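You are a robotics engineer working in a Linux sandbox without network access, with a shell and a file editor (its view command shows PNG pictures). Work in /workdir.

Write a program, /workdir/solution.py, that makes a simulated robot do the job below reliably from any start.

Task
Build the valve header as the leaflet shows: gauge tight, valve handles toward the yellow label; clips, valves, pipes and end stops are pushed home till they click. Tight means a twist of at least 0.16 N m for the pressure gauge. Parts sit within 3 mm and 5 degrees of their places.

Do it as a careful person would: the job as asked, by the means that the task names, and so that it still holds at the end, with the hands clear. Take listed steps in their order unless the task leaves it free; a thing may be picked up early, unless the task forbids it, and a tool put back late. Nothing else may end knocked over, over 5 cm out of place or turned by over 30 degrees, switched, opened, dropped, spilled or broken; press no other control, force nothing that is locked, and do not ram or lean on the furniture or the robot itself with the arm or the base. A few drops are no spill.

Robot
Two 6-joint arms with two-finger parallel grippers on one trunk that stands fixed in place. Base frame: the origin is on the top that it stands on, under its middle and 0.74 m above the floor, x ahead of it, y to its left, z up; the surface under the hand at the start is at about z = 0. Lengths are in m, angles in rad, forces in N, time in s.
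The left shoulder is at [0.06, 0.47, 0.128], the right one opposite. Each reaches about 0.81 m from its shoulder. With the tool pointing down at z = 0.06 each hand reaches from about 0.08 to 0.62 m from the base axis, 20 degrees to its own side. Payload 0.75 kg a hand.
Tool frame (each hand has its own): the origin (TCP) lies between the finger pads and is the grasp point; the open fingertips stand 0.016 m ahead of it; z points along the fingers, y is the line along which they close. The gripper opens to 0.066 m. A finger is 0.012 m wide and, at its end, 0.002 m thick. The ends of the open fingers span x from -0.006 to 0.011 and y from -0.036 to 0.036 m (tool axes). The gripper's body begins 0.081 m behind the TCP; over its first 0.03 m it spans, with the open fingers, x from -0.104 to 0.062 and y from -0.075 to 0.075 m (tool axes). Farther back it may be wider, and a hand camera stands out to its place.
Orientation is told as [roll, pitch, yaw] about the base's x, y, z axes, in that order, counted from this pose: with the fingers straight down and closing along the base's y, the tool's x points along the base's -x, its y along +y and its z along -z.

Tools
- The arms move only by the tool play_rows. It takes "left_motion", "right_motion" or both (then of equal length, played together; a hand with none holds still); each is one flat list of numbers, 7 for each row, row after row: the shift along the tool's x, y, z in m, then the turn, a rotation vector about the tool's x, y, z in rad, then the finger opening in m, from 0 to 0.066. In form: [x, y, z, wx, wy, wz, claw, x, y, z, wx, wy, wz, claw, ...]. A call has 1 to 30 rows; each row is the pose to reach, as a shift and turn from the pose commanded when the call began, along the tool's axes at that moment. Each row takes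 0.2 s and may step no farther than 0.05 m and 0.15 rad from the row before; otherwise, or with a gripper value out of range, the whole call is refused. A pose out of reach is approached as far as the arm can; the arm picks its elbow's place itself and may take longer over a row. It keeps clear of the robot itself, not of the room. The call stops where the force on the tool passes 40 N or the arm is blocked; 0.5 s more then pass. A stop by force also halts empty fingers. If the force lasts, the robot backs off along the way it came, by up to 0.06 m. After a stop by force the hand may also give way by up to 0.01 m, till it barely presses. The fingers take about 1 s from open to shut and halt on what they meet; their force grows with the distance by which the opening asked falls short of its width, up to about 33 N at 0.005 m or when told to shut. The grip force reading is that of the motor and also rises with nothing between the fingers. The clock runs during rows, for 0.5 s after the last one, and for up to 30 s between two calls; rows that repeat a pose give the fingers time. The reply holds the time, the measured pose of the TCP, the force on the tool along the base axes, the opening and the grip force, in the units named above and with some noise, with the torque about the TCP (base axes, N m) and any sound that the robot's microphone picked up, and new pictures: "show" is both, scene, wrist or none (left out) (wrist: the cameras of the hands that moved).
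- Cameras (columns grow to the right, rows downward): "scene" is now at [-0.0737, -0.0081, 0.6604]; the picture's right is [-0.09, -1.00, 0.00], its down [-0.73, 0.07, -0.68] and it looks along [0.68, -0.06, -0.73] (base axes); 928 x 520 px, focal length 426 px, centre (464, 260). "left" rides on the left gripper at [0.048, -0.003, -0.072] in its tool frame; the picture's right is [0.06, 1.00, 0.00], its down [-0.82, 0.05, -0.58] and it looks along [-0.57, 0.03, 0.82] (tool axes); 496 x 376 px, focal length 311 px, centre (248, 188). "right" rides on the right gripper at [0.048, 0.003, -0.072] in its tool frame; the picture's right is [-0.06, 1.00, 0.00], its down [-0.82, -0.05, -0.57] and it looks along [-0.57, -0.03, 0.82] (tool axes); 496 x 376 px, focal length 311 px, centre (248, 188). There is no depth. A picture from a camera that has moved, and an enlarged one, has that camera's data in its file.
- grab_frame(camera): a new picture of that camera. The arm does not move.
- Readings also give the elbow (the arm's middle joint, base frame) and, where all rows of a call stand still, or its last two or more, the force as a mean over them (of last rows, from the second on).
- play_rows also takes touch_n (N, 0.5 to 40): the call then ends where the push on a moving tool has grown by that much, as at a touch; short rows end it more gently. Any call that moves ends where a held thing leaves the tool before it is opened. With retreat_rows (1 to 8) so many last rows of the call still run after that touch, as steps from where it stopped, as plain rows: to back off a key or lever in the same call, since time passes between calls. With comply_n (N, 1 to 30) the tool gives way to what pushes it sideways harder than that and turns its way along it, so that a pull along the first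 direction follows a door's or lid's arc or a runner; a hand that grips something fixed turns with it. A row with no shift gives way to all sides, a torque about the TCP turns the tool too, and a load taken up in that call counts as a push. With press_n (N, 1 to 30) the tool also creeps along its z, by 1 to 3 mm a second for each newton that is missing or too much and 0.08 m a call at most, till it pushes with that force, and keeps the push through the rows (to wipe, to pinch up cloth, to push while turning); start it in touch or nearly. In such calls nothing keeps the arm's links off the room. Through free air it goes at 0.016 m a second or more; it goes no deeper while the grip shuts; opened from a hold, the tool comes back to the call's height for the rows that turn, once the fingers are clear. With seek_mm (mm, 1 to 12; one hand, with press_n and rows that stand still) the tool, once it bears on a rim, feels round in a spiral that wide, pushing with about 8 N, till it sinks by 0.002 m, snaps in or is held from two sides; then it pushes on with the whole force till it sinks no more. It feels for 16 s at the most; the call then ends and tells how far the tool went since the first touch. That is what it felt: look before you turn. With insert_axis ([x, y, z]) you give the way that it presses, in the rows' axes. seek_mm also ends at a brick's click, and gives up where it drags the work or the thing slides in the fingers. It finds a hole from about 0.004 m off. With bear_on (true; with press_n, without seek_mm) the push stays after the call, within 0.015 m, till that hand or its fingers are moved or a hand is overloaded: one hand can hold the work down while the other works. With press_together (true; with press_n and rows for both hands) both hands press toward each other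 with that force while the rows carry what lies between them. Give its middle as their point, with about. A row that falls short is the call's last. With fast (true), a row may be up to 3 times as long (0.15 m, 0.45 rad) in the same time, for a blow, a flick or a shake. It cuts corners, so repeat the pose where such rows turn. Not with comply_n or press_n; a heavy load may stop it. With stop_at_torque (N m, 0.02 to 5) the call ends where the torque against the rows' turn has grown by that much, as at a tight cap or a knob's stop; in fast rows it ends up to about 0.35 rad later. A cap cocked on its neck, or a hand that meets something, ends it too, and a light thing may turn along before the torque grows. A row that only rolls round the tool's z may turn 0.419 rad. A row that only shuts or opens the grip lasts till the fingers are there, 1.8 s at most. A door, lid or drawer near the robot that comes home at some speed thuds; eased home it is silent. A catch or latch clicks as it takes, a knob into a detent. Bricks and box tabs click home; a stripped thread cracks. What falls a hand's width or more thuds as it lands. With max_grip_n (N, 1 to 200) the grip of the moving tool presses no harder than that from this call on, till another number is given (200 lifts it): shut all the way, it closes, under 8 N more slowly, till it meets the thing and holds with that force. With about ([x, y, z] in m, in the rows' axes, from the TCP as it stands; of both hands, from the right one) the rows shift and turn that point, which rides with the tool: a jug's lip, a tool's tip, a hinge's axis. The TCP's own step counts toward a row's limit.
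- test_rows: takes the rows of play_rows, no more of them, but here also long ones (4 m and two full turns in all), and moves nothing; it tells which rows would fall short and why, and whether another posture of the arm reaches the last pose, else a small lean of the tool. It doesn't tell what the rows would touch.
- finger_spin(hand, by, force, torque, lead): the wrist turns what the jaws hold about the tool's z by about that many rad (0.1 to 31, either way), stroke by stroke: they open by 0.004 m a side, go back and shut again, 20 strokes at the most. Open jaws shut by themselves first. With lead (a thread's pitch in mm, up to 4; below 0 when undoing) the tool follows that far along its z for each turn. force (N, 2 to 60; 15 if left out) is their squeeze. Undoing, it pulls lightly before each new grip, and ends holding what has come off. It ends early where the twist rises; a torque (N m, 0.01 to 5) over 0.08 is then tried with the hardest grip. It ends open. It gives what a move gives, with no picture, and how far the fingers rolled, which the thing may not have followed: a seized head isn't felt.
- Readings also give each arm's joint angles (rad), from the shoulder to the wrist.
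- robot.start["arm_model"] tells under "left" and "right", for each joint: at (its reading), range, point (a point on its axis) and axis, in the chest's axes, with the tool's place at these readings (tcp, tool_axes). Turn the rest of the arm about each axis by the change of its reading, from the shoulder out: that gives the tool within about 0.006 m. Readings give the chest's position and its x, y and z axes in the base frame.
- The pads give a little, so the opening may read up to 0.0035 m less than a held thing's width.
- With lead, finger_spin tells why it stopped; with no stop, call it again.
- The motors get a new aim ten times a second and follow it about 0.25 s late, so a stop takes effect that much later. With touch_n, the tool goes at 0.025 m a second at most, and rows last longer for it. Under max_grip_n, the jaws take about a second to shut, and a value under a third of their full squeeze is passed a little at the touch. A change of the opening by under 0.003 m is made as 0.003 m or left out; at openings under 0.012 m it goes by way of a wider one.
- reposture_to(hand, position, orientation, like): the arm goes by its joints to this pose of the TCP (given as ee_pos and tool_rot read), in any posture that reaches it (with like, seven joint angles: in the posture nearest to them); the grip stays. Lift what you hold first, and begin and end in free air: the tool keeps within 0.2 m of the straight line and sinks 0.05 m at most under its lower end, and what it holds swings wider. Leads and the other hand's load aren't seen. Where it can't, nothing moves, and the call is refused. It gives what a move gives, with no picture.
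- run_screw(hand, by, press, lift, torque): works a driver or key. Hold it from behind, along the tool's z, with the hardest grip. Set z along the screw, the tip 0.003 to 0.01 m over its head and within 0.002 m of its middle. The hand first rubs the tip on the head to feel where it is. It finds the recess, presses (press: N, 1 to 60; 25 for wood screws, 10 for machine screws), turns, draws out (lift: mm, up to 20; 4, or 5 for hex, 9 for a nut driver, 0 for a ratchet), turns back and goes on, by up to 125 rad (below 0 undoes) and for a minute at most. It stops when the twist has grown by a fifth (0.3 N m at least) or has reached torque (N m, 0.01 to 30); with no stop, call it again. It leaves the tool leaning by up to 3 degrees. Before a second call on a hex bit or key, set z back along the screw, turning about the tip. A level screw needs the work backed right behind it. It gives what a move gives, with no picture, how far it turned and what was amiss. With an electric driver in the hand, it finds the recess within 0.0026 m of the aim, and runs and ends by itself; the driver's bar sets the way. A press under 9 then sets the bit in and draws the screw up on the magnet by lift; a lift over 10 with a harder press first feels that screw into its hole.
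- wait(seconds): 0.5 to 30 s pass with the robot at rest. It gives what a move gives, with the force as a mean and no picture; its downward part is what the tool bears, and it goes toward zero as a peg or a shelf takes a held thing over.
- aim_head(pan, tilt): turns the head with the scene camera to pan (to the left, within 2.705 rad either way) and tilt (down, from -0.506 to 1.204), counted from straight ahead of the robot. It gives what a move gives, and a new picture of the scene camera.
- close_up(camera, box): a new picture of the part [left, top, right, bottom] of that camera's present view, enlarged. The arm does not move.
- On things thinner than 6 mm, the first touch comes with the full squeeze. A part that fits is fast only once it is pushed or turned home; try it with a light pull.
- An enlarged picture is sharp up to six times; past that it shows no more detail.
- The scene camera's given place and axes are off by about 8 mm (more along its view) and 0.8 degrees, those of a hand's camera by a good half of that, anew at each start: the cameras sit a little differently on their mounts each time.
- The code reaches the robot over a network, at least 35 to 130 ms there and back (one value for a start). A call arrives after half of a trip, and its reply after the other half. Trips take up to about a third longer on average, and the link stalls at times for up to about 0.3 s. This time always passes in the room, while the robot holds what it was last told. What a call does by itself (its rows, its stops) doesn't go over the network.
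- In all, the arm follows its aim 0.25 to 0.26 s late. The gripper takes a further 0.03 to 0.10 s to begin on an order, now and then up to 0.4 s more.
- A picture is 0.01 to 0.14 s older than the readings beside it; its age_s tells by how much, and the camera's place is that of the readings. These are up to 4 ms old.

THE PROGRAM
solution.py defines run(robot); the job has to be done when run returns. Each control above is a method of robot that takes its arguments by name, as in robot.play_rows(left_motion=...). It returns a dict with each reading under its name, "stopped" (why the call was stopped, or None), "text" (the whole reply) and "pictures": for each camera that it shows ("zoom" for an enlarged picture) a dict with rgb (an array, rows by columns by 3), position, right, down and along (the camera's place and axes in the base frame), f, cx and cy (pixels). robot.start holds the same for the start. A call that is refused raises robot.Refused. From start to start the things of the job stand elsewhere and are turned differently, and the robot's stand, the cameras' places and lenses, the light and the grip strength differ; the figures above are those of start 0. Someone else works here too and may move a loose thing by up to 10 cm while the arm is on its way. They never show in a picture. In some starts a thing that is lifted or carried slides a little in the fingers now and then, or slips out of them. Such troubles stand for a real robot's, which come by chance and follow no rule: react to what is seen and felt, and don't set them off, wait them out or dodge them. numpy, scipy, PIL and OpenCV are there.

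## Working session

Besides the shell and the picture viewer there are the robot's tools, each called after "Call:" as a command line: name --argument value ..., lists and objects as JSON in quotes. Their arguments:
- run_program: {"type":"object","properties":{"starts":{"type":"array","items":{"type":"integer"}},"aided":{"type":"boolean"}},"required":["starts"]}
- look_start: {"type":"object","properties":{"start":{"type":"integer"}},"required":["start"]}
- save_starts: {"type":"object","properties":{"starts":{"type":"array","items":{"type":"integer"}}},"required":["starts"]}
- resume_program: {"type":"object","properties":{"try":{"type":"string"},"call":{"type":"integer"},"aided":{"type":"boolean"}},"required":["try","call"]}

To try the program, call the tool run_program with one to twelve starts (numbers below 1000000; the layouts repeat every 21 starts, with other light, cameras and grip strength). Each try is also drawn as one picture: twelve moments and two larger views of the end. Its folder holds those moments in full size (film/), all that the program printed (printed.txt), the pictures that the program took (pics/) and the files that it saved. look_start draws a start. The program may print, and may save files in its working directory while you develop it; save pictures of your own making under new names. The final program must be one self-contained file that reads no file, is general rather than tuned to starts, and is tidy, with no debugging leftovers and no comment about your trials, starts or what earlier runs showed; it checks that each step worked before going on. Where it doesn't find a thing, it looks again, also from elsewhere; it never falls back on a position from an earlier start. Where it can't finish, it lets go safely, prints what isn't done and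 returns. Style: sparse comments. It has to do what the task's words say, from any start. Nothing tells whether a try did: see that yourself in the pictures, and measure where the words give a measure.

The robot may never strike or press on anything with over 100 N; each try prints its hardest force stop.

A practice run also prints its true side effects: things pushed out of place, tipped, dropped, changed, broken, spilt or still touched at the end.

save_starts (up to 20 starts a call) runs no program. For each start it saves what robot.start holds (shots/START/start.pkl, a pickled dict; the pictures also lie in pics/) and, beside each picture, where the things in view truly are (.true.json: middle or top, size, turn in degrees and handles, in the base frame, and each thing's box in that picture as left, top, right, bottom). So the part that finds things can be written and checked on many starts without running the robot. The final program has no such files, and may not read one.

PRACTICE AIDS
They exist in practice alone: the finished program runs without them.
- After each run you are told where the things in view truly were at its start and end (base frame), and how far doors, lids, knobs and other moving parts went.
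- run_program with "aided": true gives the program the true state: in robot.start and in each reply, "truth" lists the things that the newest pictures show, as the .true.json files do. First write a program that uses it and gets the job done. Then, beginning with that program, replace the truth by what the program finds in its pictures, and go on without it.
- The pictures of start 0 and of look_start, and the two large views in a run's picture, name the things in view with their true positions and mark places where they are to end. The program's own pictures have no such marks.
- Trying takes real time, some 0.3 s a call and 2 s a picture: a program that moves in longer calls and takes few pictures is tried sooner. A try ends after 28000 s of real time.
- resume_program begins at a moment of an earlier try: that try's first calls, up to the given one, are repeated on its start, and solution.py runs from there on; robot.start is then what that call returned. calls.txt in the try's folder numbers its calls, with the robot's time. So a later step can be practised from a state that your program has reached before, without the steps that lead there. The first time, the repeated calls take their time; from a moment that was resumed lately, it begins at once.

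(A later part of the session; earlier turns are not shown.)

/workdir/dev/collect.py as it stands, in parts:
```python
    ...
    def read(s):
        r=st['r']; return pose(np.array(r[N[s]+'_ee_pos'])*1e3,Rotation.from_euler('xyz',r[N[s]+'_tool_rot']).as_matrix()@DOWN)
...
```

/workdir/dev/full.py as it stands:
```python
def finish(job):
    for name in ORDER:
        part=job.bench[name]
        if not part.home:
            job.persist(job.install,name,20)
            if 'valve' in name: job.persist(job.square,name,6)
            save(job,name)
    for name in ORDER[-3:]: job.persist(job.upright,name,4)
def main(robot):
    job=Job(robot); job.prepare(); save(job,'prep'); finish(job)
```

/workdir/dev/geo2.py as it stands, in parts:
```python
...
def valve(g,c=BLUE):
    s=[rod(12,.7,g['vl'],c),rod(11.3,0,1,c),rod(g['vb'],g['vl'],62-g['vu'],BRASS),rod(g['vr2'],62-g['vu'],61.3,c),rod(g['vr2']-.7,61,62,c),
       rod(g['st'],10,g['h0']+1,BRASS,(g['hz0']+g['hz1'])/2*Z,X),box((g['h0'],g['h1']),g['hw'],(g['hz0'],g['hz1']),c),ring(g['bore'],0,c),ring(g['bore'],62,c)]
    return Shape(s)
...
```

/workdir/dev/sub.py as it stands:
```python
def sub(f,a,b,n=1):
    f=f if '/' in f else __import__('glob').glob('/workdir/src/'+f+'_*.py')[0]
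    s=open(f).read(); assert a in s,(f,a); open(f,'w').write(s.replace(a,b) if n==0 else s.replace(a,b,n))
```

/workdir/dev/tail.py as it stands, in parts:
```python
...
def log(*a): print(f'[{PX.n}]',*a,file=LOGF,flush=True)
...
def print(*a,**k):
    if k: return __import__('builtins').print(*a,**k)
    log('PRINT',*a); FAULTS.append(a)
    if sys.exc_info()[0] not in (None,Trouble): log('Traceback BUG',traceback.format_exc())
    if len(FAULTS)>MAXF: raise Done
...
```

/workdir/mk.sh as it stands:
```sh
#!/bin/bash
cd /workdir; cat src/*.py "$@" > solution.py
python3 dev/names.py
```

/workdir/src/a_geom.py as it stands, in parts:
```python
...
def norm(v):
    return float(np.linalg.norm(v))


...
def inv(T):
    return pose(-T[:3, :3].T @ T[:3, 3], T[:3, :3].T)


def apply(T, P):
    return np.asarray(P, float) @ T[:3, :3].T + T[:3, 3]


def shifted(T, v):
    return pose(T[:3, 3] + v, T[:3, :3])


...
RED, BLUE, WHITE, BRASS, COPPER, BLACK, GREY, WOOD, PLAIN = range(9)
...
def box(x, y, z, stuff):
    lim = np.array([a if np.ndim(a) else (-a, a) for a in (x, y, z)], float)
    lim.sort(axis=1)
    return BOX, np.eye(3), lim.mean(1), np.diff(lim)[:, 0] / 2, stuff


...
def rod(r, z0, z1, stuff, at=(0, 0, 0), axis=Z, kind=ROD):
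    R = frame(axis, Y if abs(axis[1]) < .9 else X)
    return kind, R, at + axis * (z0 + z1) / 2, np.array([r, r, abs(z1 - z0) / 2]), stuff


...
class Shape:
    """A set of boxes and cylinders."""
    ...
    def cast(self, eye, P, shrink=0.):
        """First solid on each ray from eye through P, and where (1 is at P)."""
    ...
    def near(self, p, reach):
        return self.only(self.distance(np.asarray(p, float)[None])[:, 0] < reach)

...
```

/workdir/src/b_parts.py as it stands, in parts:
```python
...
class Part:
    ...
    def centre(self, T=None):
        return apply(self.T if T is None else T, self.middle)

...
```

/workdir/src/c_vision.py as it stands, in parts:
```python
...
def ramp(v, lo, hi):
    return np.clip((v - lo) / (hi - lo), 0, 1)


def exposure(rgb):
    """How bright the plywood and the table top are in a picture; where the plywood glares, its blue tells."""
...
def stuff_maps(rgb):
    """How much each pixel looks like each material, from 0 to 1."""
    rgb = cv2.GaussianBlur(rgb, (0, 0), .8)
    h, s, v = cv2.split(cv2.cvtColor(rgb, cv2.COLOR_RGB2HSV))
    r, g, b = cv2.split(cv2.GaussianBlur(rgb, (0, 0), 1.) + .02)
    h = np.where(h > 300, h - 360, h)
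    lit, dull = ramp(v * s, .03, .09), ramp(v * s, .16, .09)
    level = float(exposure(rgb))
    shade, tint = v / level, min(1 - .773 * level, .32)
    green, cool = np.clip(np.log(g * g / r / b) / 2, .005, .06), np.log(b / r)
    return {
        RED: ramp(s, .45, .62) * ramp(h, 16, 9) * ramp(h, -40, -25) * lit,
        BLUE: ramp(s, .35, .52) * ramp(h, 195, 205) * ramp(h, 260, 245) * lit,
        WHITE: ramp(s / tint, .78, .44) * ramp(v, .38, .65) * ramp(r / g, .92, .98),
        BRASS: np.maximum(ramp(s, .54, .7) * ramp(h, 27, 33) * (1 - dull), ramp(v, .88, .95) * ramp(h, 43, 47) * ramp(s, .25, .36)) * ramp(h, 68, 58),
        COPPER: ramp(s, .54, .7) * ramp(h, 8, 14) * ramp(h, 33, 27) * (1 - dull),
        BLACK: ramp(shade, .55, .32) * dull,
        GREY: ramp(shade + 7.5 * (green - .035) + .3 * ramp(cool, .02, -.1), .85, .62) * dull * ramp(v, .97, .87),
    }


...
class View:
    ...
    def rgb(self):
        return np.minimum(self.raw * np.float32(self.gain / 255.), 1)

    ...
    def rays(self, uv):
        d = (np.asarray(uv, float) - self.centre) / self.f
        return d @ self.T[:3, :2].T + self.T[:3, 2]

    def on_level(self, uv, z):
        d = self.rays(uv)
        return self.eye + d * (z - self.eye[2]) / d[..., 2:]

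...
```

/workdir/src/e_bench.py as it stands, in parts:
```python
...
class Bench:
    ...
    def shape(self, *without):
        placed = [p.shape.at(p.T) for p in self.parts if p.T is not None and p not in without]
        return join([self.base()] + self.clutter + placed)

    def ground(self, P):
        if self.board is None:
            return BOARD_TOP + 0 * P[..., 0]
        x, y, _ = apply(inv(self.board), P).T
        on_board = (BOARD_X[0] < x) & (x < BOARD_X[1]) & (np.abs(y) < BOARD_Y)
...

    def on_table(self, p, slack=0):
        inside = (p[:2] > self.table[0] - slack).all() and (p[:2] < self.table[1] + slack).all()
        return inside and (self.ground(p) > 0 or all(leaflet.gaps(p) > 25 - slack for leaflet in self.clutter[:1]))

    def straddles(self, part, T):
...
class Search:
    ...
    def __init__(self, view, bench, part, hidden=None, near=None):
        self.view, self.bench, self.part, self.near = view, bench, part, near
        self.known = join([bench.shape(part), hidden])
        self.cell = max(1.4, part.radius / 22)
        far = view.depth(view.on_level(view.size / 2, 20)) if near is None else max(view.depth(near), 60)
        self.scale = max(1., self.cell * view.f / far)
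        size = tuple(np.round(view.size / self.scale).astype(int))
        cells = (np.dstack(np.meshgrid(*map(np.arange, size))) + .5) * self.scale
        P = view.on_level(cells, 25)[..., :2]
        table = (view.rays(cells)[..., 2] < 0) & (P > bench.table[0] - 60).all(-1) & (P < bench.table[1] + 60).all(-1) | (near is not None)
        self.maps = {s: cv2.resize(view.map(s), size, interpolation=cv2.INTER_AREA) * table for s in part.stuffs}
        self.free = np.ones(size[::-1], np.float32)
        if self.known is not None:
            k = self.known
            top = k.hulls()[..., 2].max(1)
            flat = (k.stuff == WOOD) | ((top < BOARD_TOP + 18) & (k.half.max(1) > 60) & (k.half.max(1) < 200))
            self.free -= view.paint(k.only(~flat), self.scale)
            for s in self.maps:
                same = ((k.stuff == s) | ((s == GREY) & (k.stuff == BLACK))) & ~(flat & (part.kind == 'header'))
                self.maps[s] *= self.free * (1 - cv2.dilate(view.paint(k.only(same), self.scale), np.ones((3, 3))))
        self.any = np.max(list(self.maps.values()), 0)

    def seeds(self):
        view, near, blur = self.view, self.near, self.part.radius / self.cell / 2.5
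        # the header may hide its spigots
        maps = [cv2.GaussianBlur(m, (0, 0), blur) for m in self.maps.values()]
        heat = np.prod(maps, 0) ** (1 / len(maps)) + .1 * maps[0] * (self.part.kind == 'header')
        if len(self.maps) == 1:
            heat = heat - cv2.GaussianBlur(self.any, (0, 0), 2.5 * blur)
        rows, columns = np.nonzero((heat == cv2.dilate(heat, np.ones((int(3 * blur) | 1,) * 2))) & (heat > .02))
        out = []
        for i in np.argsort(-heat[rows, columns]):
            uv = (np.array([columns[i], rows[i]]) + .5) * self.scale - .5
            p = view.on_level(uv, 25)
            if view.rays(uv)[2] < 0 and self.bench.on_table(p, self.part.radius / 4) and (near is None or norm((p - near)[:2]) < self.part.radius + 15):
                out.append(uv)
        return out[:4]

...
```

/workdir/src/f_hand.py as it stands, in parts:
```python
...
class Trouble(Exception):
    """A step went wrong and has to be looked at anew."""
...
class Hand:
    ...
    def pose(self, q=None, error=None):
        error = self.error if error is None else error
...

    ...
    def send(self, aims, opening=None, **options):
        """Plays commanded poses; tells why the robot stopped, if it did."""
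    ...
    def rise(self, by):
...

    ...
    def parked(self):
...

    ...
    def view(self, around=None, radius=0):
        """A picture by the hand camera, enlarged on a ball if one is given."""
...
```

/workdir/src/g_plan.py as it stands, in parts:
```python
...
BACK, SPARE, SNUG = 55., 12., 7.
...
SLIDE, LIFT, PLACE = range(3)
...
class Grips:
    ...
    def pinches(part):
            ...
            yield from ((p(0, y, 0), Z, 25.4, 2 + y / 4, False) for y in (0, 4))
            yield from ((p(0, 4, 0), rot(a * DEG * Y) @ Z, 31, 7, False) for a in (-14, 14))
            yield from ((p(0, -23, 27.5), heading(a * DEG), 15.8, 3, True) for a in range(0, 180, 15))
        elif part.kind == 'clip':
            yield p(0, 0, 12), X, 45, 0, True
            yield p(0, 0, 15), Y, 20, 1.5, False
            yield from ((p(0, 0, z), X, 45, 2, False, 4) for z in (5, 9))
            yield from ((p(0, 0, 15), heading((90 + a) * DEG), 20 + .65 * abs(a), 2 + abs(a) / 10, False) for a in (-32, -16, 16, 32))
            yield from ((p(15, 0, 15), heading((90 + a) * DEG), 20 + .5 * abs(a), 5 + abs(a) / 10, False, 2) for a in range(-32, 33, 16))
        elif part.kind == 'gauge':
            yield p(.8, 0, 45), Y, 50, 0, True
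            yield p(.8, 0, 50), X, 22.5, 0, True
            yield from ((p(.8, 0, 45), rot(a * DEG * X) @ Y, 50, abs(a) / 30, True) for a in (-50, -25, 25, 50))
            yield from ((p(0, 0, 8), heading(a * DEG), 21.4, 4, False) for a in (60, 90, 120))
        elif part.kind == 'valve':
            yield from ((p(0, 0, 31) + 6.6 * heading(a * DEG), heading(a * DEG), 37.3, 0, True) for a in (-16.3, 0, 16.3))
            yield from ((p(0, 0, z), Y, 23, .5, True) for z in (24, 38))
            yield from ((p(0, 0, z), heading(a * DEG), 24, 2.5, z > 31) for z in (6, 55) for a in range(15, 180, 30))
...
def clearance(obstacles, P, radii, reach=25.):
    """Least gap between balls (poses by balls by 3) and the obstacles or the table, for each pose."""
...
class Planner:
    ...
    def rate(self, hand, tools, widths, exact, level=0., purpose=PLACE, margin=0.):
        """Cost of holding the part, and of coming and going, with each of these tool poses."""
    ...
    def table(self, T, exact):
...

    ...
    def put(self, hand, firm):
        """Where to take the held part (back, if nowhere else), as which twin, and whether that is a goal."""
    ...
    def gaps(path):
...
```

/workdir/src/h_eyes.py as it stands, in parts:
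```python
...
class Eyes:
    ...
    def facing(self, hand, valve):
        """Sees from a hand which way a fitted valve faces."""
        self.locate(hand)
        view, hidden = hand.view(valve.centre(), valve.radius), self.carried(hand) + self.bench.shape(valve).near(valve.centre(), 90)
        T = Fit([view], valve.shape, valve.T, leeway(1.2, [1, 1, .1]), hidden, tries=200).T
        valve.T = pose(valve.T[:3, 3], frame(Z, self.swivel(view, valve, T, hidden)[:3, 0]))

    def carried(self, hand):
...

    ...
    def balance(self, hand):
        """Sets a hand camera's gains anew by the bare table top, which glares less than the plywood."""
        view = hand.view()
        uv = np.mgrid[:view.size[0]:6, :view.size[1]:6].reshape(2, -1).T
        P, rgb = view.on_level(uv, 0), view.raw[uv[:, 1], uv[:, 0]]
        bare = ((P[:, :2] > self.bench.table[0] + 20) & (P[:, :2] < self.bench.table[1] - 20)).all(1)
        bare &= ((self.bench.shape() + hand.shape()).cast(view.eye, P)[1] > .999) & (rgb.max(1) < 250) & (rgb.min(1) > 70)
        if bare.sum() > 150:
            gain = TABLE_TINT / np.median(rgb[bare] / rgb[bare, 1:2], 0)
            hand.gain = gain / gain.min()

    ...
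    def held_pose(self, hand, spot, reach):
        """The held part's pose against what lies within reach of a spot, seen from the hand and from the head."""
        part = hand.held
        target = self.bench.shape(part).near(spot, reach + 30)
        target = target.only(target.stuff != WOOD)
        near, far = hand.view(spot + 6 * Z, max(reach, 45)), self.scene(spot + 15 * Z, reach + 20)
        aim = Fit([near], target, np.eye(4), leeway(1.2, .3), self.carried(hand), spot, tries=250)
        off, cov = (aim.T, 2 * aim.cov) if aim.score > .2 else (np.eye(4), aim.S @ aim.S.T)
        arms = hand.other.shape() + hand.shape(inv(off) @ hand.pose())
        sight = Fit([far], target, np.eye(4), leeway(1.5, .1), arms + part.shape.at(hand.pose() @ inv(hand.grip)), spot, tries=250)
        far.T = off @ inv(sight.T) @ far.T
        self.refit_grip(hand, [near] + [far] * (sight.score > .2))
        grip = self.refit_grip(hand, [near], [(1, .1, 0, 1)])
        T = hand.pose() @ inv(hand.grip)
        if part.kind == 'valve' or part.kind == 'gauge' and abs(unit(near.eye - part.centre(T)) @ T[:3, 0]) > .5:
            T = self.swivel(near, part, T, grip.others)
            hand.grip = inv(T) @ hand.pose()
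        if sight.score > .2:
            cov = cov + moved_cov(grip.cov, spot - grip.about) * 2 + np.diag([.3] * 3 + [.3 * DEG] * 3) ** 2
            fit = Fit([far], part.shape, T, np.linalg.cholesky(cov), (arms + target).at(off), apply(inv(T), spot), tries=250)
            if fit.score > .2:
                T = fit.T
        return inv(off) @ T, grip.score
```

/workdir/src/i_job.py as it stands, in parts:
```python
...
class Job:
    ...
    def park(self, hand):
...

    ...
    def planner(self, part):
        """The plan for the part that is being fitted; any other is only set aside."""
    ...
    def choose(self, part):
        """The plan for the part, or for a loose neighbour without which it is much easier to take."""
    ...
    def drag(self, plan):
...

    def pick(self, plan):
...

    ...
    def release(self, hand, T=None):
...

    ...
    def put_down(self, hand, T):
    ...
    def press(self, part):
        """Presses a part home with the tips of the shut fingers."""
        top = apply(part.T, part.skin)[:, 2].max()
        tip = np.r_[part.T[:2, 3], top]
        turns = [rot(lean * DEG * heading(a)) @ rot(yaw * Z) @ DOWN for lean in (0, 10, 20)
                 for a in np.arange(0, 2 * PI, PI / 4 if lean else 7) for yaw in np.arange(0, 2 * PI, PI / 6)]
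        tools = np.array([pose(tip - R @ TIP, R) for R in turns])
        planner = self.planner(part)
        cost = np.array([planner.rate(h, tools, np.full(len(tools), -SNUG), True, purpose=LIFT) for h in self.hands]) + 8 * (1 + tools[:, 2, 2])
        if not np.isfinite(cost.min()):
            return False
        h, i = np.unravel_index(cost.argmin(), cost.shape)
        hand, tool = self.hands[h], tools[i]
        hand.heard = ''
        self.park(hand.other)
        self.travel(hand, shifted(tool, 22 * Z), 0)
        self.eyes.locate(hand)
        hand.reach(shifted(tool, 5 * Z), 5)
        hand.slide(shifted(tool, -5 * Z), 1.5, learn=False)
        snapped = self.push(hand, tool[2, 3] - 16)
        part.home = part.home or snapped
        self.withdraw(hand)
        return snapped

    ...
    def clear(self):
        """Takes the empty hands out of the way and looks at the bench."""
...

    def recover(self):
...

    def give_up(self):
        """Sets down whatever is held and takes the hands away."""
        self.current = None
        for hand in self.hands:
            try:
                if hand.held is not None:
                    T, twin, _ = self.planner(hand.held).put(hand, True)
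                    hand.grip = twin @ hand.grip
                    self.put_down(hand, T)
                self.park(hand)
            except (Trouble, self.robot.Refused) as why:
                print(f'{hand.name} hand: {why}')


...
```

```bash
cd /workdir; dev/F 074 10; grep -H 'NOTE gain\|NOTE wound\|NOTE unw' runs/074*/log.txt | sed 's/runs.074_start//; s/.log.txt//; s/NOTE //' | awk '{k=$1; sub(/:.*/,"",k); if(k!=p) printf "\n%s ",k; p=k; $1=""; printf "%s;",$0}'; echo; grep -h 'swivel gauge' runs/074*/log.txt | head -30
```

```text
== 074_start1061 [476] END t=837 real=1401 robot=1191
taps: he1 he1 fc2 sc2 ga1 
== 074_start402 [414] END t=723 real=1107 robot=974
taps: he1 fc1 sc2 ga1 
== 074_start405 [399] END t=690 real=1149 robot=1014
taps: he1 fc2 sc1 ga1 
== 074_start407 [416] END t=748 real=1287 robot=1148
taps: he2 he1 fc2 sc2 ga1 
== 074_start409 [452] END t=818 real=1314 robot=1138
taps: he3 fc1 sc1 ga1 
== 074_start411 [438] END t=764 real=1339 robot=1198
[35] PRINT header: the header does not lie as thought
taps: he1 fc1 sc1 ga2 
== 074_start420 [384] END t=673 real=1176 robot=1048
taps: he1 fc1 sc2 ga1 
== 074_start424 [479] END t=855 real=1336 robot=1145
[168] PRINT second clip: the second clip does not lie as thought
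[194] PRINT second clip: the second clip does not lie as thought
taps: he1 fc1 sc1 ga2 

1061  gain left [100. 102. 102.] [100. 104. 104.]; gain right [108. 106. 100.] [100. 101. 100.]; wound 1081.7 True; unwound z 124.5; wound 1081.9 True;
402  gain left [101. 100. 101.] [101. 100. 100.]; gain right [108. 102. 100.] [108. 103. 100.]; wound 1081.6 True; unwound z 127.5; wound 1082.1 True;
405  gain left [107. 103. 100.] [107. 103. 100.]; gain right [102. 101. 100.] [102. 101. 100.]; wound 1082.2 True; unwound z 120.8; wound 1082.2 True;
407  gain left [101. 100. 100.] [100. 100. 101.]; gain right [101. 100. 100.] [100. 101. 100.]; wound 1081.9 True; unwound z 124.5; wound 1081.9 True;
409  gain left [108. 104. 100.] [103. 101. 100.]; gain right [110. 105. 100.] [100. 101. 104.]; wound 1081.8 True; unwound z 125.2; wound 1081.9 True;
411  gain left [100. 108. 114.] [100. 108. 113.]; gain right [100. 107. 112.] [100. 108. 113.]; wound 1090.8 True; unwound z 119.6; wound 1082.2 True;
420  gain left [102. 101. 100.] [103. 102. 100.]; gain right [100. 102. 103.] [100. 101. 101.]; wound 1081.7 True; unwound z 126.0; wound 1082.0 True;
424  gain left [106. 105. 100.] [106. 105. 100.]; gain right [101. 103. 100.] [103. 105. 100.]; wound 1081.9 True; unwound z 125.9; wound 1082.2 True;
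[201]   swivel gauge [0. 0. 0.][ 0. -0. -0.]
[180]   swivel gauge [0.  1.7 0. ][ 2.2 -0.   0. ]
[183]   swivel gauge [ 0.  0. -0.][ 0. -0. -0.]
[186]   swivel gauge [-0. -0. -0.][-0.  0.  0.]
[196]   swivel gauge [0.  1.7 0. ][ 2.2 -0.   0. ]
[199]   swivel gauge [-0.  0. -0.][0. 0. 0.]
[202]   swivel gauge [-0.  -0.1 -0. ][-0.1  0.   0. ]
[235]   swivel gauge [-0.  0. -0.][0. 0. 0.]
[238]   swivel gauge [ 0. -0.  0.][-0. -0. -0.]
[261]   swivel gauge [ 0. -0. -0.][-0. -0.  0.]
[264]   swivel gauge [ 0. -0. -0.][-0. -0.  0.]
[267]   swivel gauge [-0.  0. -0.][ 0.  0. -0.]
```

```bash
cd /workdir; ./mk.sh; cat dev/names.py | head -20; wc solution.py; awk 'length>135{print FILENAME": "FNR": "length}' src/*.py; grep -n '#' solution.py | grep -v -- '-----'; grep -n -i 'open(\|pickle\|import \|truth\|debug\|print(' solution.py; sed -n 1,30p solution.py; python3 -m pyflakes solution.py 2>&1 | head
```

```text
import ast,builtins,dis,types,re
src=open('/workdir/solution.py').read(); code=compile(src,'s','exec')
top={i.argval for i in dis.get_instructions(code) if i.opname in('STORE_NAME','STORE_GLOBAL')}|set(dir(builtins))
def walk(c):
    for i in dis.get_instructions(c):
        if i.opname=='LOAD_GLOBAL' and i.argval not in top: print('undefined',i.argval,c.co_name)
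    for k in c.co_consts:
        if isinstance(k,types.CodeType): walk(k)
walk(code)
t=ast.parse(src); stored={n.attr for n in ast.walk(t) if isinstance(n,ast.Attribute) and isinstance(n.ctx,ast.Store)}|{n.name for n in ast.walk(t) if isinstance(n,ast.FunctionDef)}
for n in ast.walk(t):
    if isinstance(n,ast.Attribute) and isinstance(n.value,ast.Name) and n.value.id in('self','hand','part','eyes','bench','view','job','planner','fit') and n.attr not in stored: print('attr?',n.value.id,n.attr,n.lineno)
  2552  16547 123906 solution.py
src/b_parts.py: 61: 136
src/c_vision.py: 33: 150
src/e_bench.py: 74: 139
src/e_bench.py: 99: 152
src/g_plan.py: 53: 137
src/g_plan.py: 181: 141
src/h_eyes.py: 219: 139
src/i_job.py: 290: 144
892:        # the header may hide its spigots
1070:        # joint offsets, the bench's shift and turn, and what is left at the tool
1267:        # a thread that has taken already resists this; any other takes that much after turning about
1364:# how far over its seat a part meets the rim
1726:# how far a held part may have slid (mm), swung and rolled (degrees), and by how much better it then has to fit
2178:        # flat faces that are taken askew turn square to the pads
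2:import itertools
3:from collections import namedtuple
5:import cv2
6:import numpy as np
7:from scipy.ndimage import gaussian_filter
8:from scipy.optimize import linprog
9:from scipy.sparse.csgraph import dijkstra
10:from scipy.spatial.distance import cdist
11:from scipy.spatial.transform import Rotation
2521:                print(f'{name}: {why}')
2536:                print(f'{hand.name} hand: {why}')
2549:        print('The valve header is built.')
2552:        print(f'Not done: {why}. Not fitted:', ', '.join(name for name in ORDER if not job.bench[name].home) or 'nothing')
"""Builds the valve header. Lengths are in mm, poses are 4 x 4 matrices."""
import itertools
from collections import namedtuple

import cv2
import numpy as np
from scipy.ndimage import gaussian_filter
from scipy.optimize import linprog
from scipy.sparse.csgraph import dijkstra
from scipy.spatial.distance import cdist
from scipy.spatial.transform import Rotation

PI = np.pi
DEG = PI / 180
X, Y, Z = np.eye(3)
RNG = np.random.default_rng(0)


# ---------------------------------------------------------------- geometry

def unit(v):
    return v / (np.linalg.norm(v, axis=-1, keepdims=True) + 1e-12)


def norm(v):
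    return float(np.linalg.norm(v))


def rot(w):
    a = norm(w)
python3.13: No module named pyflakes
```

```bash
cd /workdir; sed -n 100,367p src/g_plan.py
```

```text
    level = np.all([bench.ground(spots + margin * heading(a)) == spots[:, 2] for a in np.arange(8) * PI / 4], 0)
    space = tall.gaps(spots + 12 * Z)
    merit = np.where(level & (space > margin - 5) & (spots[:, 2] <= BOARD_TOP), np.minimum(space, 75), -np.inf)
    merit -= ramp(np.hypot(spots[:, 0] - 60, np.abs(spots[:, 1]) - 470), 480, 720) * 25
    if part.T is not None:
        merit -= np.linalg.norm(spots - part.centre(), axis=1) / 40
    zone = np.digitize(spots[:, 1], [-330, -170, -50, 50, 170, 330]) + 7 * ((spots[:, 0] < MIDDLE[0]) & (np.abs(spots[:, 1]) < 330))
    order = np.argsort(-merit, kind='stable')[:np.isfinite(merit).sum()]
    return [spots[order[zone[order] == z]] for z in np.unique(zone[order])]


def drag_way(bench, part, side):
    """Shifts along which the header can be slid toward a shoulder, round what is in the way, and the toll up to each."""
    shifts = np.mgrid[-200:201:8, -200:201:8, :1].reshape(3, -1).T.astype(float)
    shifts = shifts[np.argsort(np.linalg.norm(shifts, axis=1))]
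    near = bench.shape(part)
    near = near.only(near.hulls()[..., 2].max(1) > part.foot(part.T) + 3)
    gaps = clearance(near, apply(part.T, SPINE) + shifts[:, None], 15.)
    ground = bench.ground(part.centre() + shifts)
    free = (gaps > min(3, gaps[0] - .5)) & (ground == ground[0])
    steps = cdist(shifts[free], shifts[free])
    cost, before = dijkstra((steps < 12) * steps * (1 + 4 * ramp(gaps[free], 10, 3)), indices=0, return_predecessors=True)
    way = [(np.maximum(stretch(side, part.centre() + shifts[free]), 580) + cost / 12).argmin()]
    while way[0]:
        way.insert(0, before[way[0]])
    return shifts[free][way], cost[way] / 80


Plan = namedtuple('Plan', 'cost part hand grip width firm way', defaults=(None,) * 6)


class Planner:
    """Finds the grips, and the places to put a part down between them, that bring it to a goal."""

    def __init__(self, bench, hands, part, goals, extra=()):
        self.bench, self.hands, self.part = bench, hands, part
        self.obstacles = bench.shape(part)
        self.grips = part.grips = getattr(part, 'grips', None) or Grips(part)
        self.goals, self.extra = goals, list(extra)
        self.finish = np.min([self.table(T, True) for T in goals], 0) + np.where(self.grips.firm, 0, np.inf)
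        self.places = None
        self.own = np.array([self.grips.cost + 2 * self.alike(hand, self.grips.T, part.used).max(1) for hand in hands])

    @staticmethod
    def alike(hand, tools, earlier):
        """How often the hand has been at about each of these poses before."""
        near = lambda T: np.linalg.norm((tools - T)[..., :3, :] / [1, 1, 1, 40], axis=(-1, -2))
        return sum((np.exp(-(near(T) / .5) ** 2) for side, T in earlier if side == hand.side), np.zeros(tools.shape[:-2]))

    def rate(self, hand, tools, widths, exact, level=0., purpose=PLACE, margin=0.):
        """Cost of holding the part, and of coming and going, with each of these tool poses."""
        cost = np.full(len(tools), np.inf)
        i = np.flatnonzero(tools[:, 2, 2] < .3)
        poses = np.array([tools[i], tools[i] @ pose(-BACK * Z), pose(lift_of(self.part) * Z) @ tools[i]])
        q, room = hand.solve(poses)
        room = np.where(np.abs(q - q[0]).max((0, 2)) < 1, room.min(0), -1)
        if self.part.weight > HEAVY and purpose != SLIDE:
            room = np.minimum(room - .15 * (purpose == PLACE), (hand.strength - hand.strain(q[2])) / 100)
            room = np.minimum(room, q[::2, :, 2].min(0) - BENT + .2 * (purpose == LIFT))
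        keep = np.flatnonzero(room > 0)
        opening = np.minimum(widths[i[keep]] + SNUG, OPEN)
        gaps = (hand_points(poses[0, keep], opening)[..., 2] - (RADII + WARY)[:len(HAND)]).min(1, initial=99) - level
        keep, opening, gaps = keep[gaps > -1], opening[gaps > -1], gaps[gaps > -1]
        if exact and len(keep):
            path = np.array([q[0, keep] + s * (q[n, keep] - q[0, keep]) for n, s in ((1, 0), (1, .2), (1, .5), (1, 1), (2, 1))])
            gaps = clearance(self.obstacles, hand.points(path, opening), RADII + WARY, 6).min(0)
        i, room, lean = i[keep], room[keep], np.arccos(-tools[i[keep], 2, 2])
        tight = 2 * ramp(gaps, 3, 0) + 6 * ramp(gaps, 0, -2)
        cost[i] = np.where(gaps > -2, tight + 4 * ramp(room, .4, 0) ** 2 + margin * ramp(room, .14, .04) + .7 * lean ** 2, np.inf)
        cost[i] += 4 * ramp(q[0, keep, 2], .85, .35) ** 2
        if purpose != PLACE:
            cost += 4 * ramp(tools[:, 2, :3] @ hand.lens[:3, 2], -.65, -.1)
        else:
            cost[i] += 3 * ramp(q[0, keep, 2], 1.15, .7)
        return cost

    def costs(self, hand, T, exact, purpose):
        g = self.grips
        level = 0 if exact else apply(T, self.part.skin)[:, 2].min()
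        tools, widths = (T @ g.T).reshape(-1, 4, 4), np.repeat(g.width, g.T.shape[1])
        margin = 8 if purpose == PLACE else 4
        batches = [self.rate(hand, tools[i:i + 1600], widths[i:i + 1600], exact, level, purpose, margin) for i in range(0, len(tools), 1600)]
        return np.concatenate(batches).reshape(g.T.shape[:2])

    def table(self, T, exact):
        return np.array([self.costs(hand, T, exact, PLACE).min(1) for hand in self.hands])

    def free_places(self):
        part, out = self.part, list(self.extra)
        tall = self.obstacles.only(self.obstacles.hulls()[..., 2].max(1) > BOARD_TOP + 3)
        rests = part.lying(15 if part.kind in ('valve', 'header') else 30, True)
        if part.kind == 'header' and part.T[2, 2] > .7:
            rests = [rest for rest in rests if rest[2, 2] > .9]
        for spots, rest in itertools.product(free_spots(self.bench, part), rests):
            if part.kind == 'header':
                P = spots[:, None] + apply(rest, SPINE)
                inside = (P[..., :2] > self.bench.table[0] - 20) & (P[..., :2] < self.bench.table[1] + 20)
                spots = spots[inside.all((1, 2)) & (clearance(tall, P, 15., 8) > .5)]
            for T in (shifted(rest, spot) for spot in spots):
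                if not self.bench.straddles(part, T) and tall.distance(apply(T, part.skin[::3])).min() > 8:
                    out.append(T)
                    break
        return out

    def survey_places(self):
        if self.places is None:
            self.places = self.free_places()
            self.exact = np.zeros(len(self.places), bool)
            self.tables = np.array([self.table(T, False) for T in self.places]).reshape(-1, *self.finish.shape)
            self.toll = REGRIP + np.array([self.risk(T) for T in self.places])

    def risk(self, T):
        """What speaks against leaving the part like this: it may roll, topple or catch."""
        part, upright = self.part, abs(T[2, 2]) > .9
        if part.kind == 'clip':
            return 12 if abs(T[2, 0]) > .9 else 0 if upright else 2
        return 3 * (part.round and not upright) + 1.5 * (upright and part.radius > 30) + 6 * (part.foot(T) > RAISED)

    def onward(self):
        """The cost from each place on, and from each grip on."""
        held = self.finish + self.own
        lying = np.full(len(self.places), np.inf)
        for _ in range(3 * bool(self.places)):
            lying = (self.tables + held).min((1, 2)) + self.toll
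            held = np.minimum(self.finish, (self.tables + lying[:, None, None]).min(0)) + self.own
        return lying, held

    def confirmed(self, place, lying, held):
        """Checks the places of the best plan from this place on for obstacles; true if all had been checked."""
        for _ in range(4):
            if not self.exact[place]:
                self.tables[place], self.exact[place] = self.table(self.places[place], True), True
                return False
            h, c = np.unravel_index((self.tables[place] + held).argmin(), held.shape)
            via = self.tables[:, h, c] + lying
            if self.finish[h, c] <= via.min():
                break
            place = via.argmin()
        return True

    def first_grips(self, hand, T, load):
        return self.costs(hand, T, True, load) + 2.5 * self.alike(hand, T @ self.grips.T, self.part.failed)

    def lift(self, T):
        """The best plan for lifting the part from a pose."""
        g, first = self.grips, np.array([self.first_grips(hand, T, LIFT) for hand in self.hands])
        held = self.finish + self.own
        if np.isfinite(first.min()) and (first.min(2) + held).min() > REGRIP + 1:
            self.survey_places()
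            while self.places:
                lying, held = self.onward()
                h, c = np.unravel_index((first.min(2) + held).argmin(), held.shape)
                via = self.tables[:, h, c] + lying
                if self.finish[h, c] <= via.min() or self.confirmed(via.argmin(), lying, held):
                    break
        total = first + held[..., None]
        h, c, t = np.unravel_index(total.argmin(), total.shape)
        return Plan(total.min(), self.part, self.hands[h], g.T[c, t], g.width[c], g.firm[c])

    def drag(self, hand):
        """The best plan that begins with this hand sliding the part toward its shoulder."""
        g, part, plans = self.grips, self.part, []
        (way, toll), first = drag_way(self.bench, part, hand.side), self.first_grips(hand, part.T, SLIDE)
        far = stretch(hand.side, part.centre() + way)
        for c, t in np.argwhere(np.isfinite(first)):
            q, room = hand.solve(np.array([shifted(part.T @ g.T[c, t], v) for v in way]))
            gaps = clearance(self.obstacles, hand.points(q, g.width[c]), RADII + WARY, 1)
            n = np.logical_and.accumulate((room > min(room[0], .08) - .02) & (gaps > gaps[0] - 1)).sum()
            if far[n - 1] < far[0] - 12:
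                cost = 1 + (first[c, t] + g.cost[c] * (not g.firm[c])) / 2 + toll[n - 1]
                plans.append(Plan(cost, part, hand, g.T[c, t], g.width[c], False, way[1:n]))
        if not plans:
            return Plan(np.inf)
        best = min(plans, key=lambda plan: plan.cost + far[len(plan.way)] / 12)
        return best._replace(cost=best.cost + min(self.lift(shifted(part.T, best.way[-1])).cost, far[len(best.way)] / 20))

    def pick(self):
        slides = self.part.weight > HEAVY and self.part.foot(self.part.T) < RAISED
        return min([self.lift(self.part.T)] + [self.drag(hand) for hand in self.hands if slides], key=lambda plan: plan.cost)

    def put(self, hand, firm):
        """Where to take the held part (back, if nowhere else), as which twin, and whether that is a goal."""
        def best(T, exact):
            poses = T @ self.part.twins
            level = 0 if exact else apply(T, self.part.skin)[:, 2].min()
            cost = self.rate(hand, poses @ hand.grip, np.full(len(poses), hand.width), exact, level)
            cost += .1 * np.abs(hand.solve(poses @ hand.grip)[0] - hand.q).max(1)
            return cost.min(), T, self.part.twins[cost.argmin()]

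        cost, *goal = min((best(T, True) for T in self.goals), key=lambda b: b[0])
        cost += 0 if firm else np.inf
        if cost > REGRIP + 2:
            self.survey_places()
            found = [best(T, False) for T in self.places]
            checked = set()
            while self.places:
                lying, held = self.onward()
                via = np.array([f[0] for f in found]) + np.minimum(lying, 80)
                i = int(via.argmin())
                if not via[i] < cost:
                    break
                if i not in checked:
                    found[i] = best(self.places[i], True)
                    checked.add(i)
                elif self.confirmed(i, lying, held):
                    return *found[i][1:], False
        return (*goal, True) if np.isfinite(cost) else (*best(self.part.T, False)[1:], False)


def route(hand, goal, obstacles, opening):
    """Joint angles along a free way to the goal, arched as high as it needs to be."""
    def gaps(path):
        P, n = hand.points(path, opening), len(HAND)
        least = np.minimum(clearance(obstacles, P[:, :n], (RADII + WARY)[:n]), clearance(obstacles, P[:, n:], RADII[n:]))
        if hand.held is None:
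            return least
        T = hand.pose(path) @ inv(hand.grip)
        P = hand.held.skin[::3] @ np.swapaxes(T[:, :3, :3], 1, 2) + T[:, None, :3, 3]
        return np.minimum(least, clearance(obstacles, P, 1.))

    def levelled(path):
        """Keeps a heavy part from tilting on the way."""
        T = hand.pose(path)
        ups = T[:, :3, :3] @ hand.grip[2, :3]
        want = ups[0] + np.outer(np.linspace(0, 1, len(path)), ups[-1] - ups[0])
        q, room = hand.solve(np.array([nudged(A, 0, swing(a, b)) for A, a, b in zip(T, ups, want)]))
        return q if room.min() > -.03 and np.abs(np.diff(q, axis=0)).max() < .5 else path

    def spaced(corners, step):
        fine = np.concatenate([np.linspace(a, b, 30, endpoint=False) for a, b in zip(corners, corners[1:])] + [corners[-1:]])
        fine = levelled(fine) if heavy else fine
        P = hand.points(fine, opening)[:, [0, len(HAND) - 4, len(HAND) - 1]]
        way = np.r_[0, np.cumsum(np.linalg.norm(np.diff(P, axis=0), axis=-1).max(1) + 1e-6)]
        at = np.linspace(0, way[-1], int(way[-1] / step) + 2)
        return np.array([np.interp(at, way, joint) for joint in fine.T]).T, at

    def ways():
        yield [start, goal]
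        heights = [hand.pose(q)[2, 3] for q in (start, goal)]
        for top in np.arange(min(heights) + 25, 380, 25):
            a, b = (hand.raised(q, max(top - z, 15)) for q, z in zip((start, goal), heights))
            yield [start, a, b, goal]
            yield [start, a, (a + b) / 2 - [0, .25, 0, 0, 0, 0], b, goal]
        for n in range(200):
            if best[1] > -3 - n / 25:
                return
            a, b = (hand.raised(q, RNG.uniform(20, 200)) for q in (start, goal))
            via = [a + s * (b - a) + RNG.normal(size=6) * [.2, .2, .2, .3, .3, .5] - [0, .2, 0, 0, 0, 0]
                   for s in ((.5,), (.15, .85))[n % 2]]
            yield [start, a, *np.clip(via, LOW + [0, 0, .77, 0, 0, 0], HIGH), b, goal]

    start, heavy = hand.q, hand.load > HEAVY
    ends = np.minimum(gaps(np.array([start, goal])).min(), 6) - 3
    best = -np.inf, -np.inf, None
    for corners in ways():
        path, at = spaced(corners, 12)
        margin = (gaps(path) - np.minimum(ends + np.minimum(at, at[-1] - at) / 5, 16)).min()
        best = max(best, (min(margin, 0) - at[-1] / 100, margin, corners), key=lambda b: b[0])
        if margin > 0:
            break
    path, _ = spaced(best[2], 8)
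    if best[1] < -8 and gaps(path).min() < 0:
        raise Trouble('no free way')
    at, i = [], 0
    while i < len(path) - 1:
        i += int(np.clip(1 + min(i, len(path) - 1 - i) / 2.5, 1, 2 if heavy else 5 if hand.held is None else 4))
        at.append(min(i, len(path) - 1))
    return path[at]
```

```bash
cd /workdir; sed -n 61p src/b_parts.py; cat > dev/e1.py <<'EOF'
exec(open('dev/sub.py').read())
sub('c','''        BRASS: np.maximum(ramp(s, .54, .7) * ramp(h, 27, 33) * (1 - dull), ramp(v, .88, .95) * ramp(h, 43, 47) * ramp(s, .25, .36)) * ramp(h, 68, 58),
        COPPER: ramp(s, .54, .7) * ramp(h, 8, 14) * ramp(h, 33, 27) * (1 - dull),
''','''        BRASS: np.maximum(metal * ramp(h, 27, 33), ramp(v, .88, .95) * ramp(h, 43, 47) * ramp(s, .25, .36)) * ramp(h, 68, 58),
        COPPER: metal * ramp(h, 8, 14) * ramp(h, 33, 27),
''')
sub('c','''    level = float(exposure(rgb))
''','''    metal, level = ramp(s, .54, .7) * (1 - dull), float(exposure(rgb))
''')
sub('e','''        table = (view.rays(cells)[..., 2] < 0) & (P > bench.table[0] - 60).all(-1) & (P < bench.table[1] + 60).all(-1) | (near is not None)
''','''        table = (view.rays(cells)[..., 2] < 0) & bench.within(P, 60) | (near is not None)
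''')
sub('e','''        P = view.on_level(cells, 25)[..., :2]
''','''        P = view.on_level(cells, 25)
''')
sub('e','''    def on_table(self, p, slack=0):
        inside = (p[:2] > self.table[0] - slack).all() and (p[:2] < self.table[1] + slack).all()
        return inside and (self.ground(p) > 0 or all(leaflet.gaps(p) > 25 - slack for leaflet in self.clutter[:1]))
''','''    def within(self, P, slack):
        return ((P[..., :2] > self.table[0] - slack) & (P[..., :2] < self.table[1] + slack)).all(-1)

    def on_table(self, p, slack=0):
        return self.within(p, slack) and (self.ground(p) > 0 or all(leaflet.gaps(p) > 25 - slack for leaflet in self.clutter[:1]))
''')
sub('e','''            if view.rays(uv)[2] < 0 and self.bench.on_table(p, self.part.radius / 4) and (near is None or norm((p - near)[:2]) < self.part.radius + 15):
''','''            close = near is None or norm((p - near)[:2]) < self.part.radius + 15
            if close and view.rays(uv)[2] < 0 and self.bench.on_table(p, self.part.radius / 4):
''')
sub('h','''        bare = ((P[:, :2] > self.bench.table[0] + 20) & (P[:, :2] < self.bench.table[1] - 20)).all(1)
        bare &= ((self.bench.shape() + hand.shape()).cast(view.eye, P)[1] > .999) & (rgb.max(1) < 250) & (rgb.min(1) > 70)
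''','''        bare = self.bench.within(P, -20) & ((self.bench.shape() + hand.shape()).cast(view.eye, P)[1] > .999)
        bare &= (rgb.max(1) < 250) & (rgb.min(1) > 70)
''')
sub('g','''                inside = (P[..., :2] > self.bench.table[0] - 20) & (P[..., :2] < self.bench.table[1] + 20)
                spots = spots[inside.all((1, 2)) & (clearance(tall, P, 15., 8) > .5)]
''','''                spots = spots[self.bench.within(P, 20).all(1) & (clearance(tall, P, 15., 8) > .5)]
''')
sub('g','''20 + .5 * abs(a), 5 + abs(a) / 10, False, 2) for a in range(-32, 33, 16))''','''20 + .5 * abs(a), 5 + abs(a) / 10, False, 2)
                        for a in range(-32, 33, 16))''')
sub('g','''exact, level, purpose, margin) for i in range(0, len(tools), 1600)]''','''exact, level, purpose, margin)
                   for i in range(0, len(tools), 1600)]''')
sub('h','''        view, hidden = hand.view(valve.centre(), valve.radius), self.carried(hand) + self.bench.shape(valve).near(valve.centre(), 90)
''','''        view = hand.view(valve.centre(), valve.radius)
        hidden = self.carried(hand) + self.bench.shape(valve).near(valve.centre(), 90)
''')
sub('i','''        cost = np.array([planner.rate(h, tools, np.full(len(tools), -SNUG), True, purpose=LIFT) for h in self.hands]) + 8 * (1 + tools[:, 2, 2])
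''','''        cost = np.array([planner.rate(h, tools, np.full(len(tools), -SNUG), True, purpose=LIFT) for h in self.hands])
        cost += 8 * (1 + tools[:, 2, 2])
''')
sub('i','''    def give_up(self):
        """Sets down whatever is held and takes the hands away."""
        self.current = None
        for hand in self.hands:
            try:
                if hand.held is not None:
                    T, twin, _ = self.planner(hand.held).put(hand, True)
                    hand.grip = twin @ hand.grip
                    self.put_down(hand, T)
                self.park(hand)
            except (Trouble, self.robot.Refused) as why:
                print(f'{hand.name} hand: {why}')
''','''    def set_aside(self, hand):
        if hand.held is not None:
            T, twin, _ = self.planner(hand.held).put(hand, True)
            hand.grip = twin @ hand.grip
            self.put_down(hand, T)

    def lower(self, hand):
        """Takes a held part straight down till it meets something, and lets go."""
        if hand.held is not None:
            T = hand.pose() @ inv(hand.grip)
            P = apply(T, hand.held.skin)
            hand.send([shifted(hand.aim, (self.bench.ground(P) - P[:, 2]).max() * Z)], touch_n=10)
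            hand.held and self.release(hand)

    def give_up(self):
        """Sets down whatever is held and takes the hands away."""
        self.current = None
        for hand, step in itertools.product(self.hands, (self.set_aside, self.lower, self.park)):
            try:
                step(hand)
            except Exception as why:
                print(f'{hand.name} hand: {why}')
''')
sub('i','''            T = hand.pose() @ inv(hand.grip)
            P = apply(T, hand.held.skin)
''','''            P = apply(hand.pose() @ inv(hand.grip), hand.held.skin)
''')
EOF
python3 dev/e1.py; cat > dev/y.py <<'EOF'
def finish(job):
    global MAXF
    for name,fail in (('first clip',False),('red valve',True),('header',False)):
        part=job.current=job.bench[name]
        if name!='header':
            job.bench['header'].home=False
        for _ in range(4):
            try:
                plan=job.choose(part)
                if plan.way is not None: job.drag(plan); continue
                hand=job.pick(plan); break
            except Trouble as e: print(e); job.recover()
        hand.rise(40)
        keep=job.set_aside
        def bad(hand): raise Trouble('forced')
        if fail: job.set_aside=bad
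        job.give_up(); job.set_aside=keep
        log('NOTE gave up',name,[h.held for h in job.hands],[h.parked() for h in job.hands]); job.clear()
EOF
./mk.sh dev/tail.py dev/full.py dev/y.py; awk 'length>135{print FILENAME": "FNR": "length}' src/*.py
```

```text
    return Shape([rod(4.6, 10, 18, BRASS, 30 * Z, X), box((17.1, 25.1), 3.3, (14.5, 45.5), c), box((18, 24.2), 5, (15, 45), c)] + edges)
src/b_parts.py: 61: 136
src/h_eyes.py: 220: 139
```

Call:
run_program --starts '[402,420]'

```text
start 402: the program ran to its end; ended at 213 s after 110 calls; force stops 0; side effects: none; picture: runs/075_start402/film.png
truly, at the start (base frame, m): brass header middle [0.602, -0.031, 0.039], turned -97.0 degrees; saddle clip middle [0.505, -0.343, 0.024], turned 177.0 degrees; saddle clip middle [0.552, 0.254, 0.024], turned 165.0 degrees; pressure gauge middle [0.58, 0.166, 0.025], turned -101.0 degrees; red push-fit valve middle [0.462, -0.308, 0.024], turned -64.0 degrees; white push-fit valve middle [0.594, -0.325, 0.024], turned 47.0 degrees; blue push-fit valve middle [0.306, -0.13, 0.019], turned 148.0 degrees; red pipe length middle [0.52, 0.185, 0.057], turned 90.0 degrees; white pipe length middle [0.445, 0.185, 0.057], turned 90.0 degrees; blue pipe length middle [0.37, 0.185, 0.057], turned 90.0 degrees; red end stop middle [0.395, -0.444, 0.011], turned 89.0 degrees; white end stop middle [0.528, 0.355, 0.011], turned -92.0 degrees; blue end stop middle [0.665, -0.264, 0.012], turned 93.0 degrees; leaflet middle [0.176, -0.058, 0.133], turned 87.0 degrees; header mount middle [0.425, -0.05, 0.042], turned 90.0 degrees; valve header board middle [0.485, -0.05, 0.016], turned 90.0 degrees
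truly, at the end (base frame, m): brass header middle [0.528, -0.463, 0.032], turned -97.0 degrees; saddle clip middle [0.505, -0.343, 0.024], turned 177.0 degrees; saddle clip middle [0.46, 0.41, 0.01], turned 165.0 degrees; pressure gauge middle [0.58, 0.166, 0.025], turned -101.0 degrees; red push-fit valve middle [0.463, -0.308, 0.024], turned -67.0 degrees; white push-fit valve middle [0.594, -0.325, 0.024], turned 47.0 degrees; blue push-fit valve middle [0.306, -0.13, 0.019], turned 148.0 degrees; red pipe length middle [0.52, 0.185, 0.057], turned 90.0 degrees; white pipe length middle [0.445, 0.185, 0.057], turned 90.0 degrees; blue pipe length middle [0.37, 0.185, 0.057], turned 90.0 degrees; red end stop middle [0.395, -0.444, 0.011], turned 89.0 degrees; white end stop middle [0.528, 0.355, 0.011], turned -92.0 degrees; blue end stop middle [0.665, -0.264, 0.012], turned 93.0 degrees; scrap tray middle [0.3, 0.395, 0.013], turned 90.0 degrees

start 420: the program ran to its end; ended at 224 s after 114 calls; force stops 0; side effects: none; picture: runs/075_start420/film.png
truly, at the start (base frame, m): brass header middle [0.575, 0.041, 0.039], turned 90.0 degrees; saddle clip middle [0.558, -0.192, 0.024], turned -107.0 degrees; saddle clip middle [0.611, 0.258, 0.024], turned -19.0 degrees; pressure gauge middle [0.6, 0.36, 0.049], turned 90.0 degrees; red push-fit valve middle [0.599, -0.235, 0.024], turned 164.0 degrees; white push-fit valve middle [0.632, -0.054, 0.024], turned 69.0 degrees; blue push-fit valve middle [0.293, -0.196, 0.01], turned 173.0 degrees; red pipe length middle [0.52, 0.285, 0.057], turned 90.0 degrees; white pipe length middle [0.445, 0.285, 0.057], turned 90.0 degrees; blue pipe length middle [0.37, 0.285, 0.057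], turned 90.0 degrees; red end stop middle [0.478, -0.335, 0.011], turned 102.0 degrees; white end stop middle [0.522, 0.369, 0.025], turned 15.0 degrees; blue end stop middle [0.482, -0.27, 0.025], turned -21.0 degrees; leaflet middle [0.168, -0.022, 0.133], turned 92.0 degrees; header mount middle [0.425, 0.05, 0.042], turned 90.0 degrees; valve header board middle [0.485, 0.05, 0.016], turned 90.0 degrees
truly, at the end (base frame, m): brass header middle [0.525, 0.465, 0.046], turned 91.0 degrees; saddle clip middle [0.531, -0.407, 0.01], turned -107.0 degrees; saddle clip middle [0.611, 0.258, 0.024], turned -19.0 degrees; pressure gauge middle [0.6, 0.36, 0.049], turned 90.0 degrees; red push-fit valve middle [0.588, -0.24, 0.024], turned 164.0 degrees; white push-fit valve middle [0.632, -0.054, 0.024], turned 69.0 degrees; blue push-fit valve middle [0.293, -0.196, 0.01], turned 173.0 degrees; red pipe length middle [0.52, 0.285, 0.057], turned 90.0 degrees; white pipe length middle [0.445, 0.285, 0.057], turned 90.0 degrees; blue pipe length middle [0.37, 0.285, 0.057], turned 90.0 degrees; red end stop middle [0.478, -0.335, 0.011], turned 102.0 degrees; white end stop middle [0.525, 0.368, 0.025], turned 15.0 degrees; blue end stop middle [0.482, -0.27, 0.025], turned -22.0 degrees; scrap tray middle [0.3, 0.495, 0.013], turned 90.0 degrees
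```

```bash
cd /workdir; dev/F 075 10; grep -h 'gave up' runs/075*/log.txt; sed -n 220p src/h_eyes.py; cat > dev/e1.py <<'EOF'
exec(open('dev/sub.py').read())
sub('b','''    return Shape([rod(4.6, 10, 18, BRASS, 30 * Z, X), box((17.1, 25.1), 3.3, (14.5, 45.5), c), box((18, 24.2), 5, (15, 45), c)] + edges)
''','''    blade = [box((17.1, 25.1), 3.3, (14.5, 45.5), c), box((18, 24.2), 5, (15, 45), c)]
    return Shape([rod(4.6, 10, 18, BRASS, 30 * Z, X)] + blade + edges)
''')
sub('h','''            shots''','''            shots''') if False else None
EOF
python3 dev/e1.py
```

```text
== 075_start402 [110] END t=212 real=232 robot=180
[66] PRINT left hand: forced
[66] PRINT right hand: forced
taps: 
== 075_start420 [114] END t=224 real=249 robot=196
[66] PRINT left hand: forced
[66] PRINT right hand: forced
taps: 
[53] NOTE gave up first clip [None, None] [True, True]
[70] NOTE gave up red valve [None, None] [True, True]
[108] NOTE gave up header [None, None] [True, True]
[52] NOTE gave up first clip [None, None] [True, True]
[70] NOTE gave up red valve [None, None] [True, True]
[112] NOTE gave up header [None, None] [True, True]
        fits = [Fit([view], world, np.eye(4), S, self.carried(hand), T[:3, 3], tries=1200 if rough else 400) for _ in range(1 + 2 * rough)]
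```

```bash
cd /workdir; cat > dev/e1.py <<'EOF'
exec(open('dev/sub.py').read())
sub('h','''tries=1200 if rough else 400) for _ in range(1 + 2 * rough)]''','''tries=1200 if rough else 400)
                for _ in range(1 + 2 * rough)]''')
EOF
python3 dev/e1.py; ./mk.sh; awk 'length>135' solution.py; python3 -c "import solution; print(solution.run)"; grep -c 'DEV\|pickle' solution.py; md5sum solution.py; cp solution.py dev/bak/final1.py; for s in 509 511 513 515 517 518 519 520; do echo -n "$((s%21)) "; done
```

```text
<function run at 0x7fea24e720c0>
0
c3dda1fe0cc19d01e7d2d8fcaec397a7  solution.py
5 7 9 11 13 14 15 16 
```

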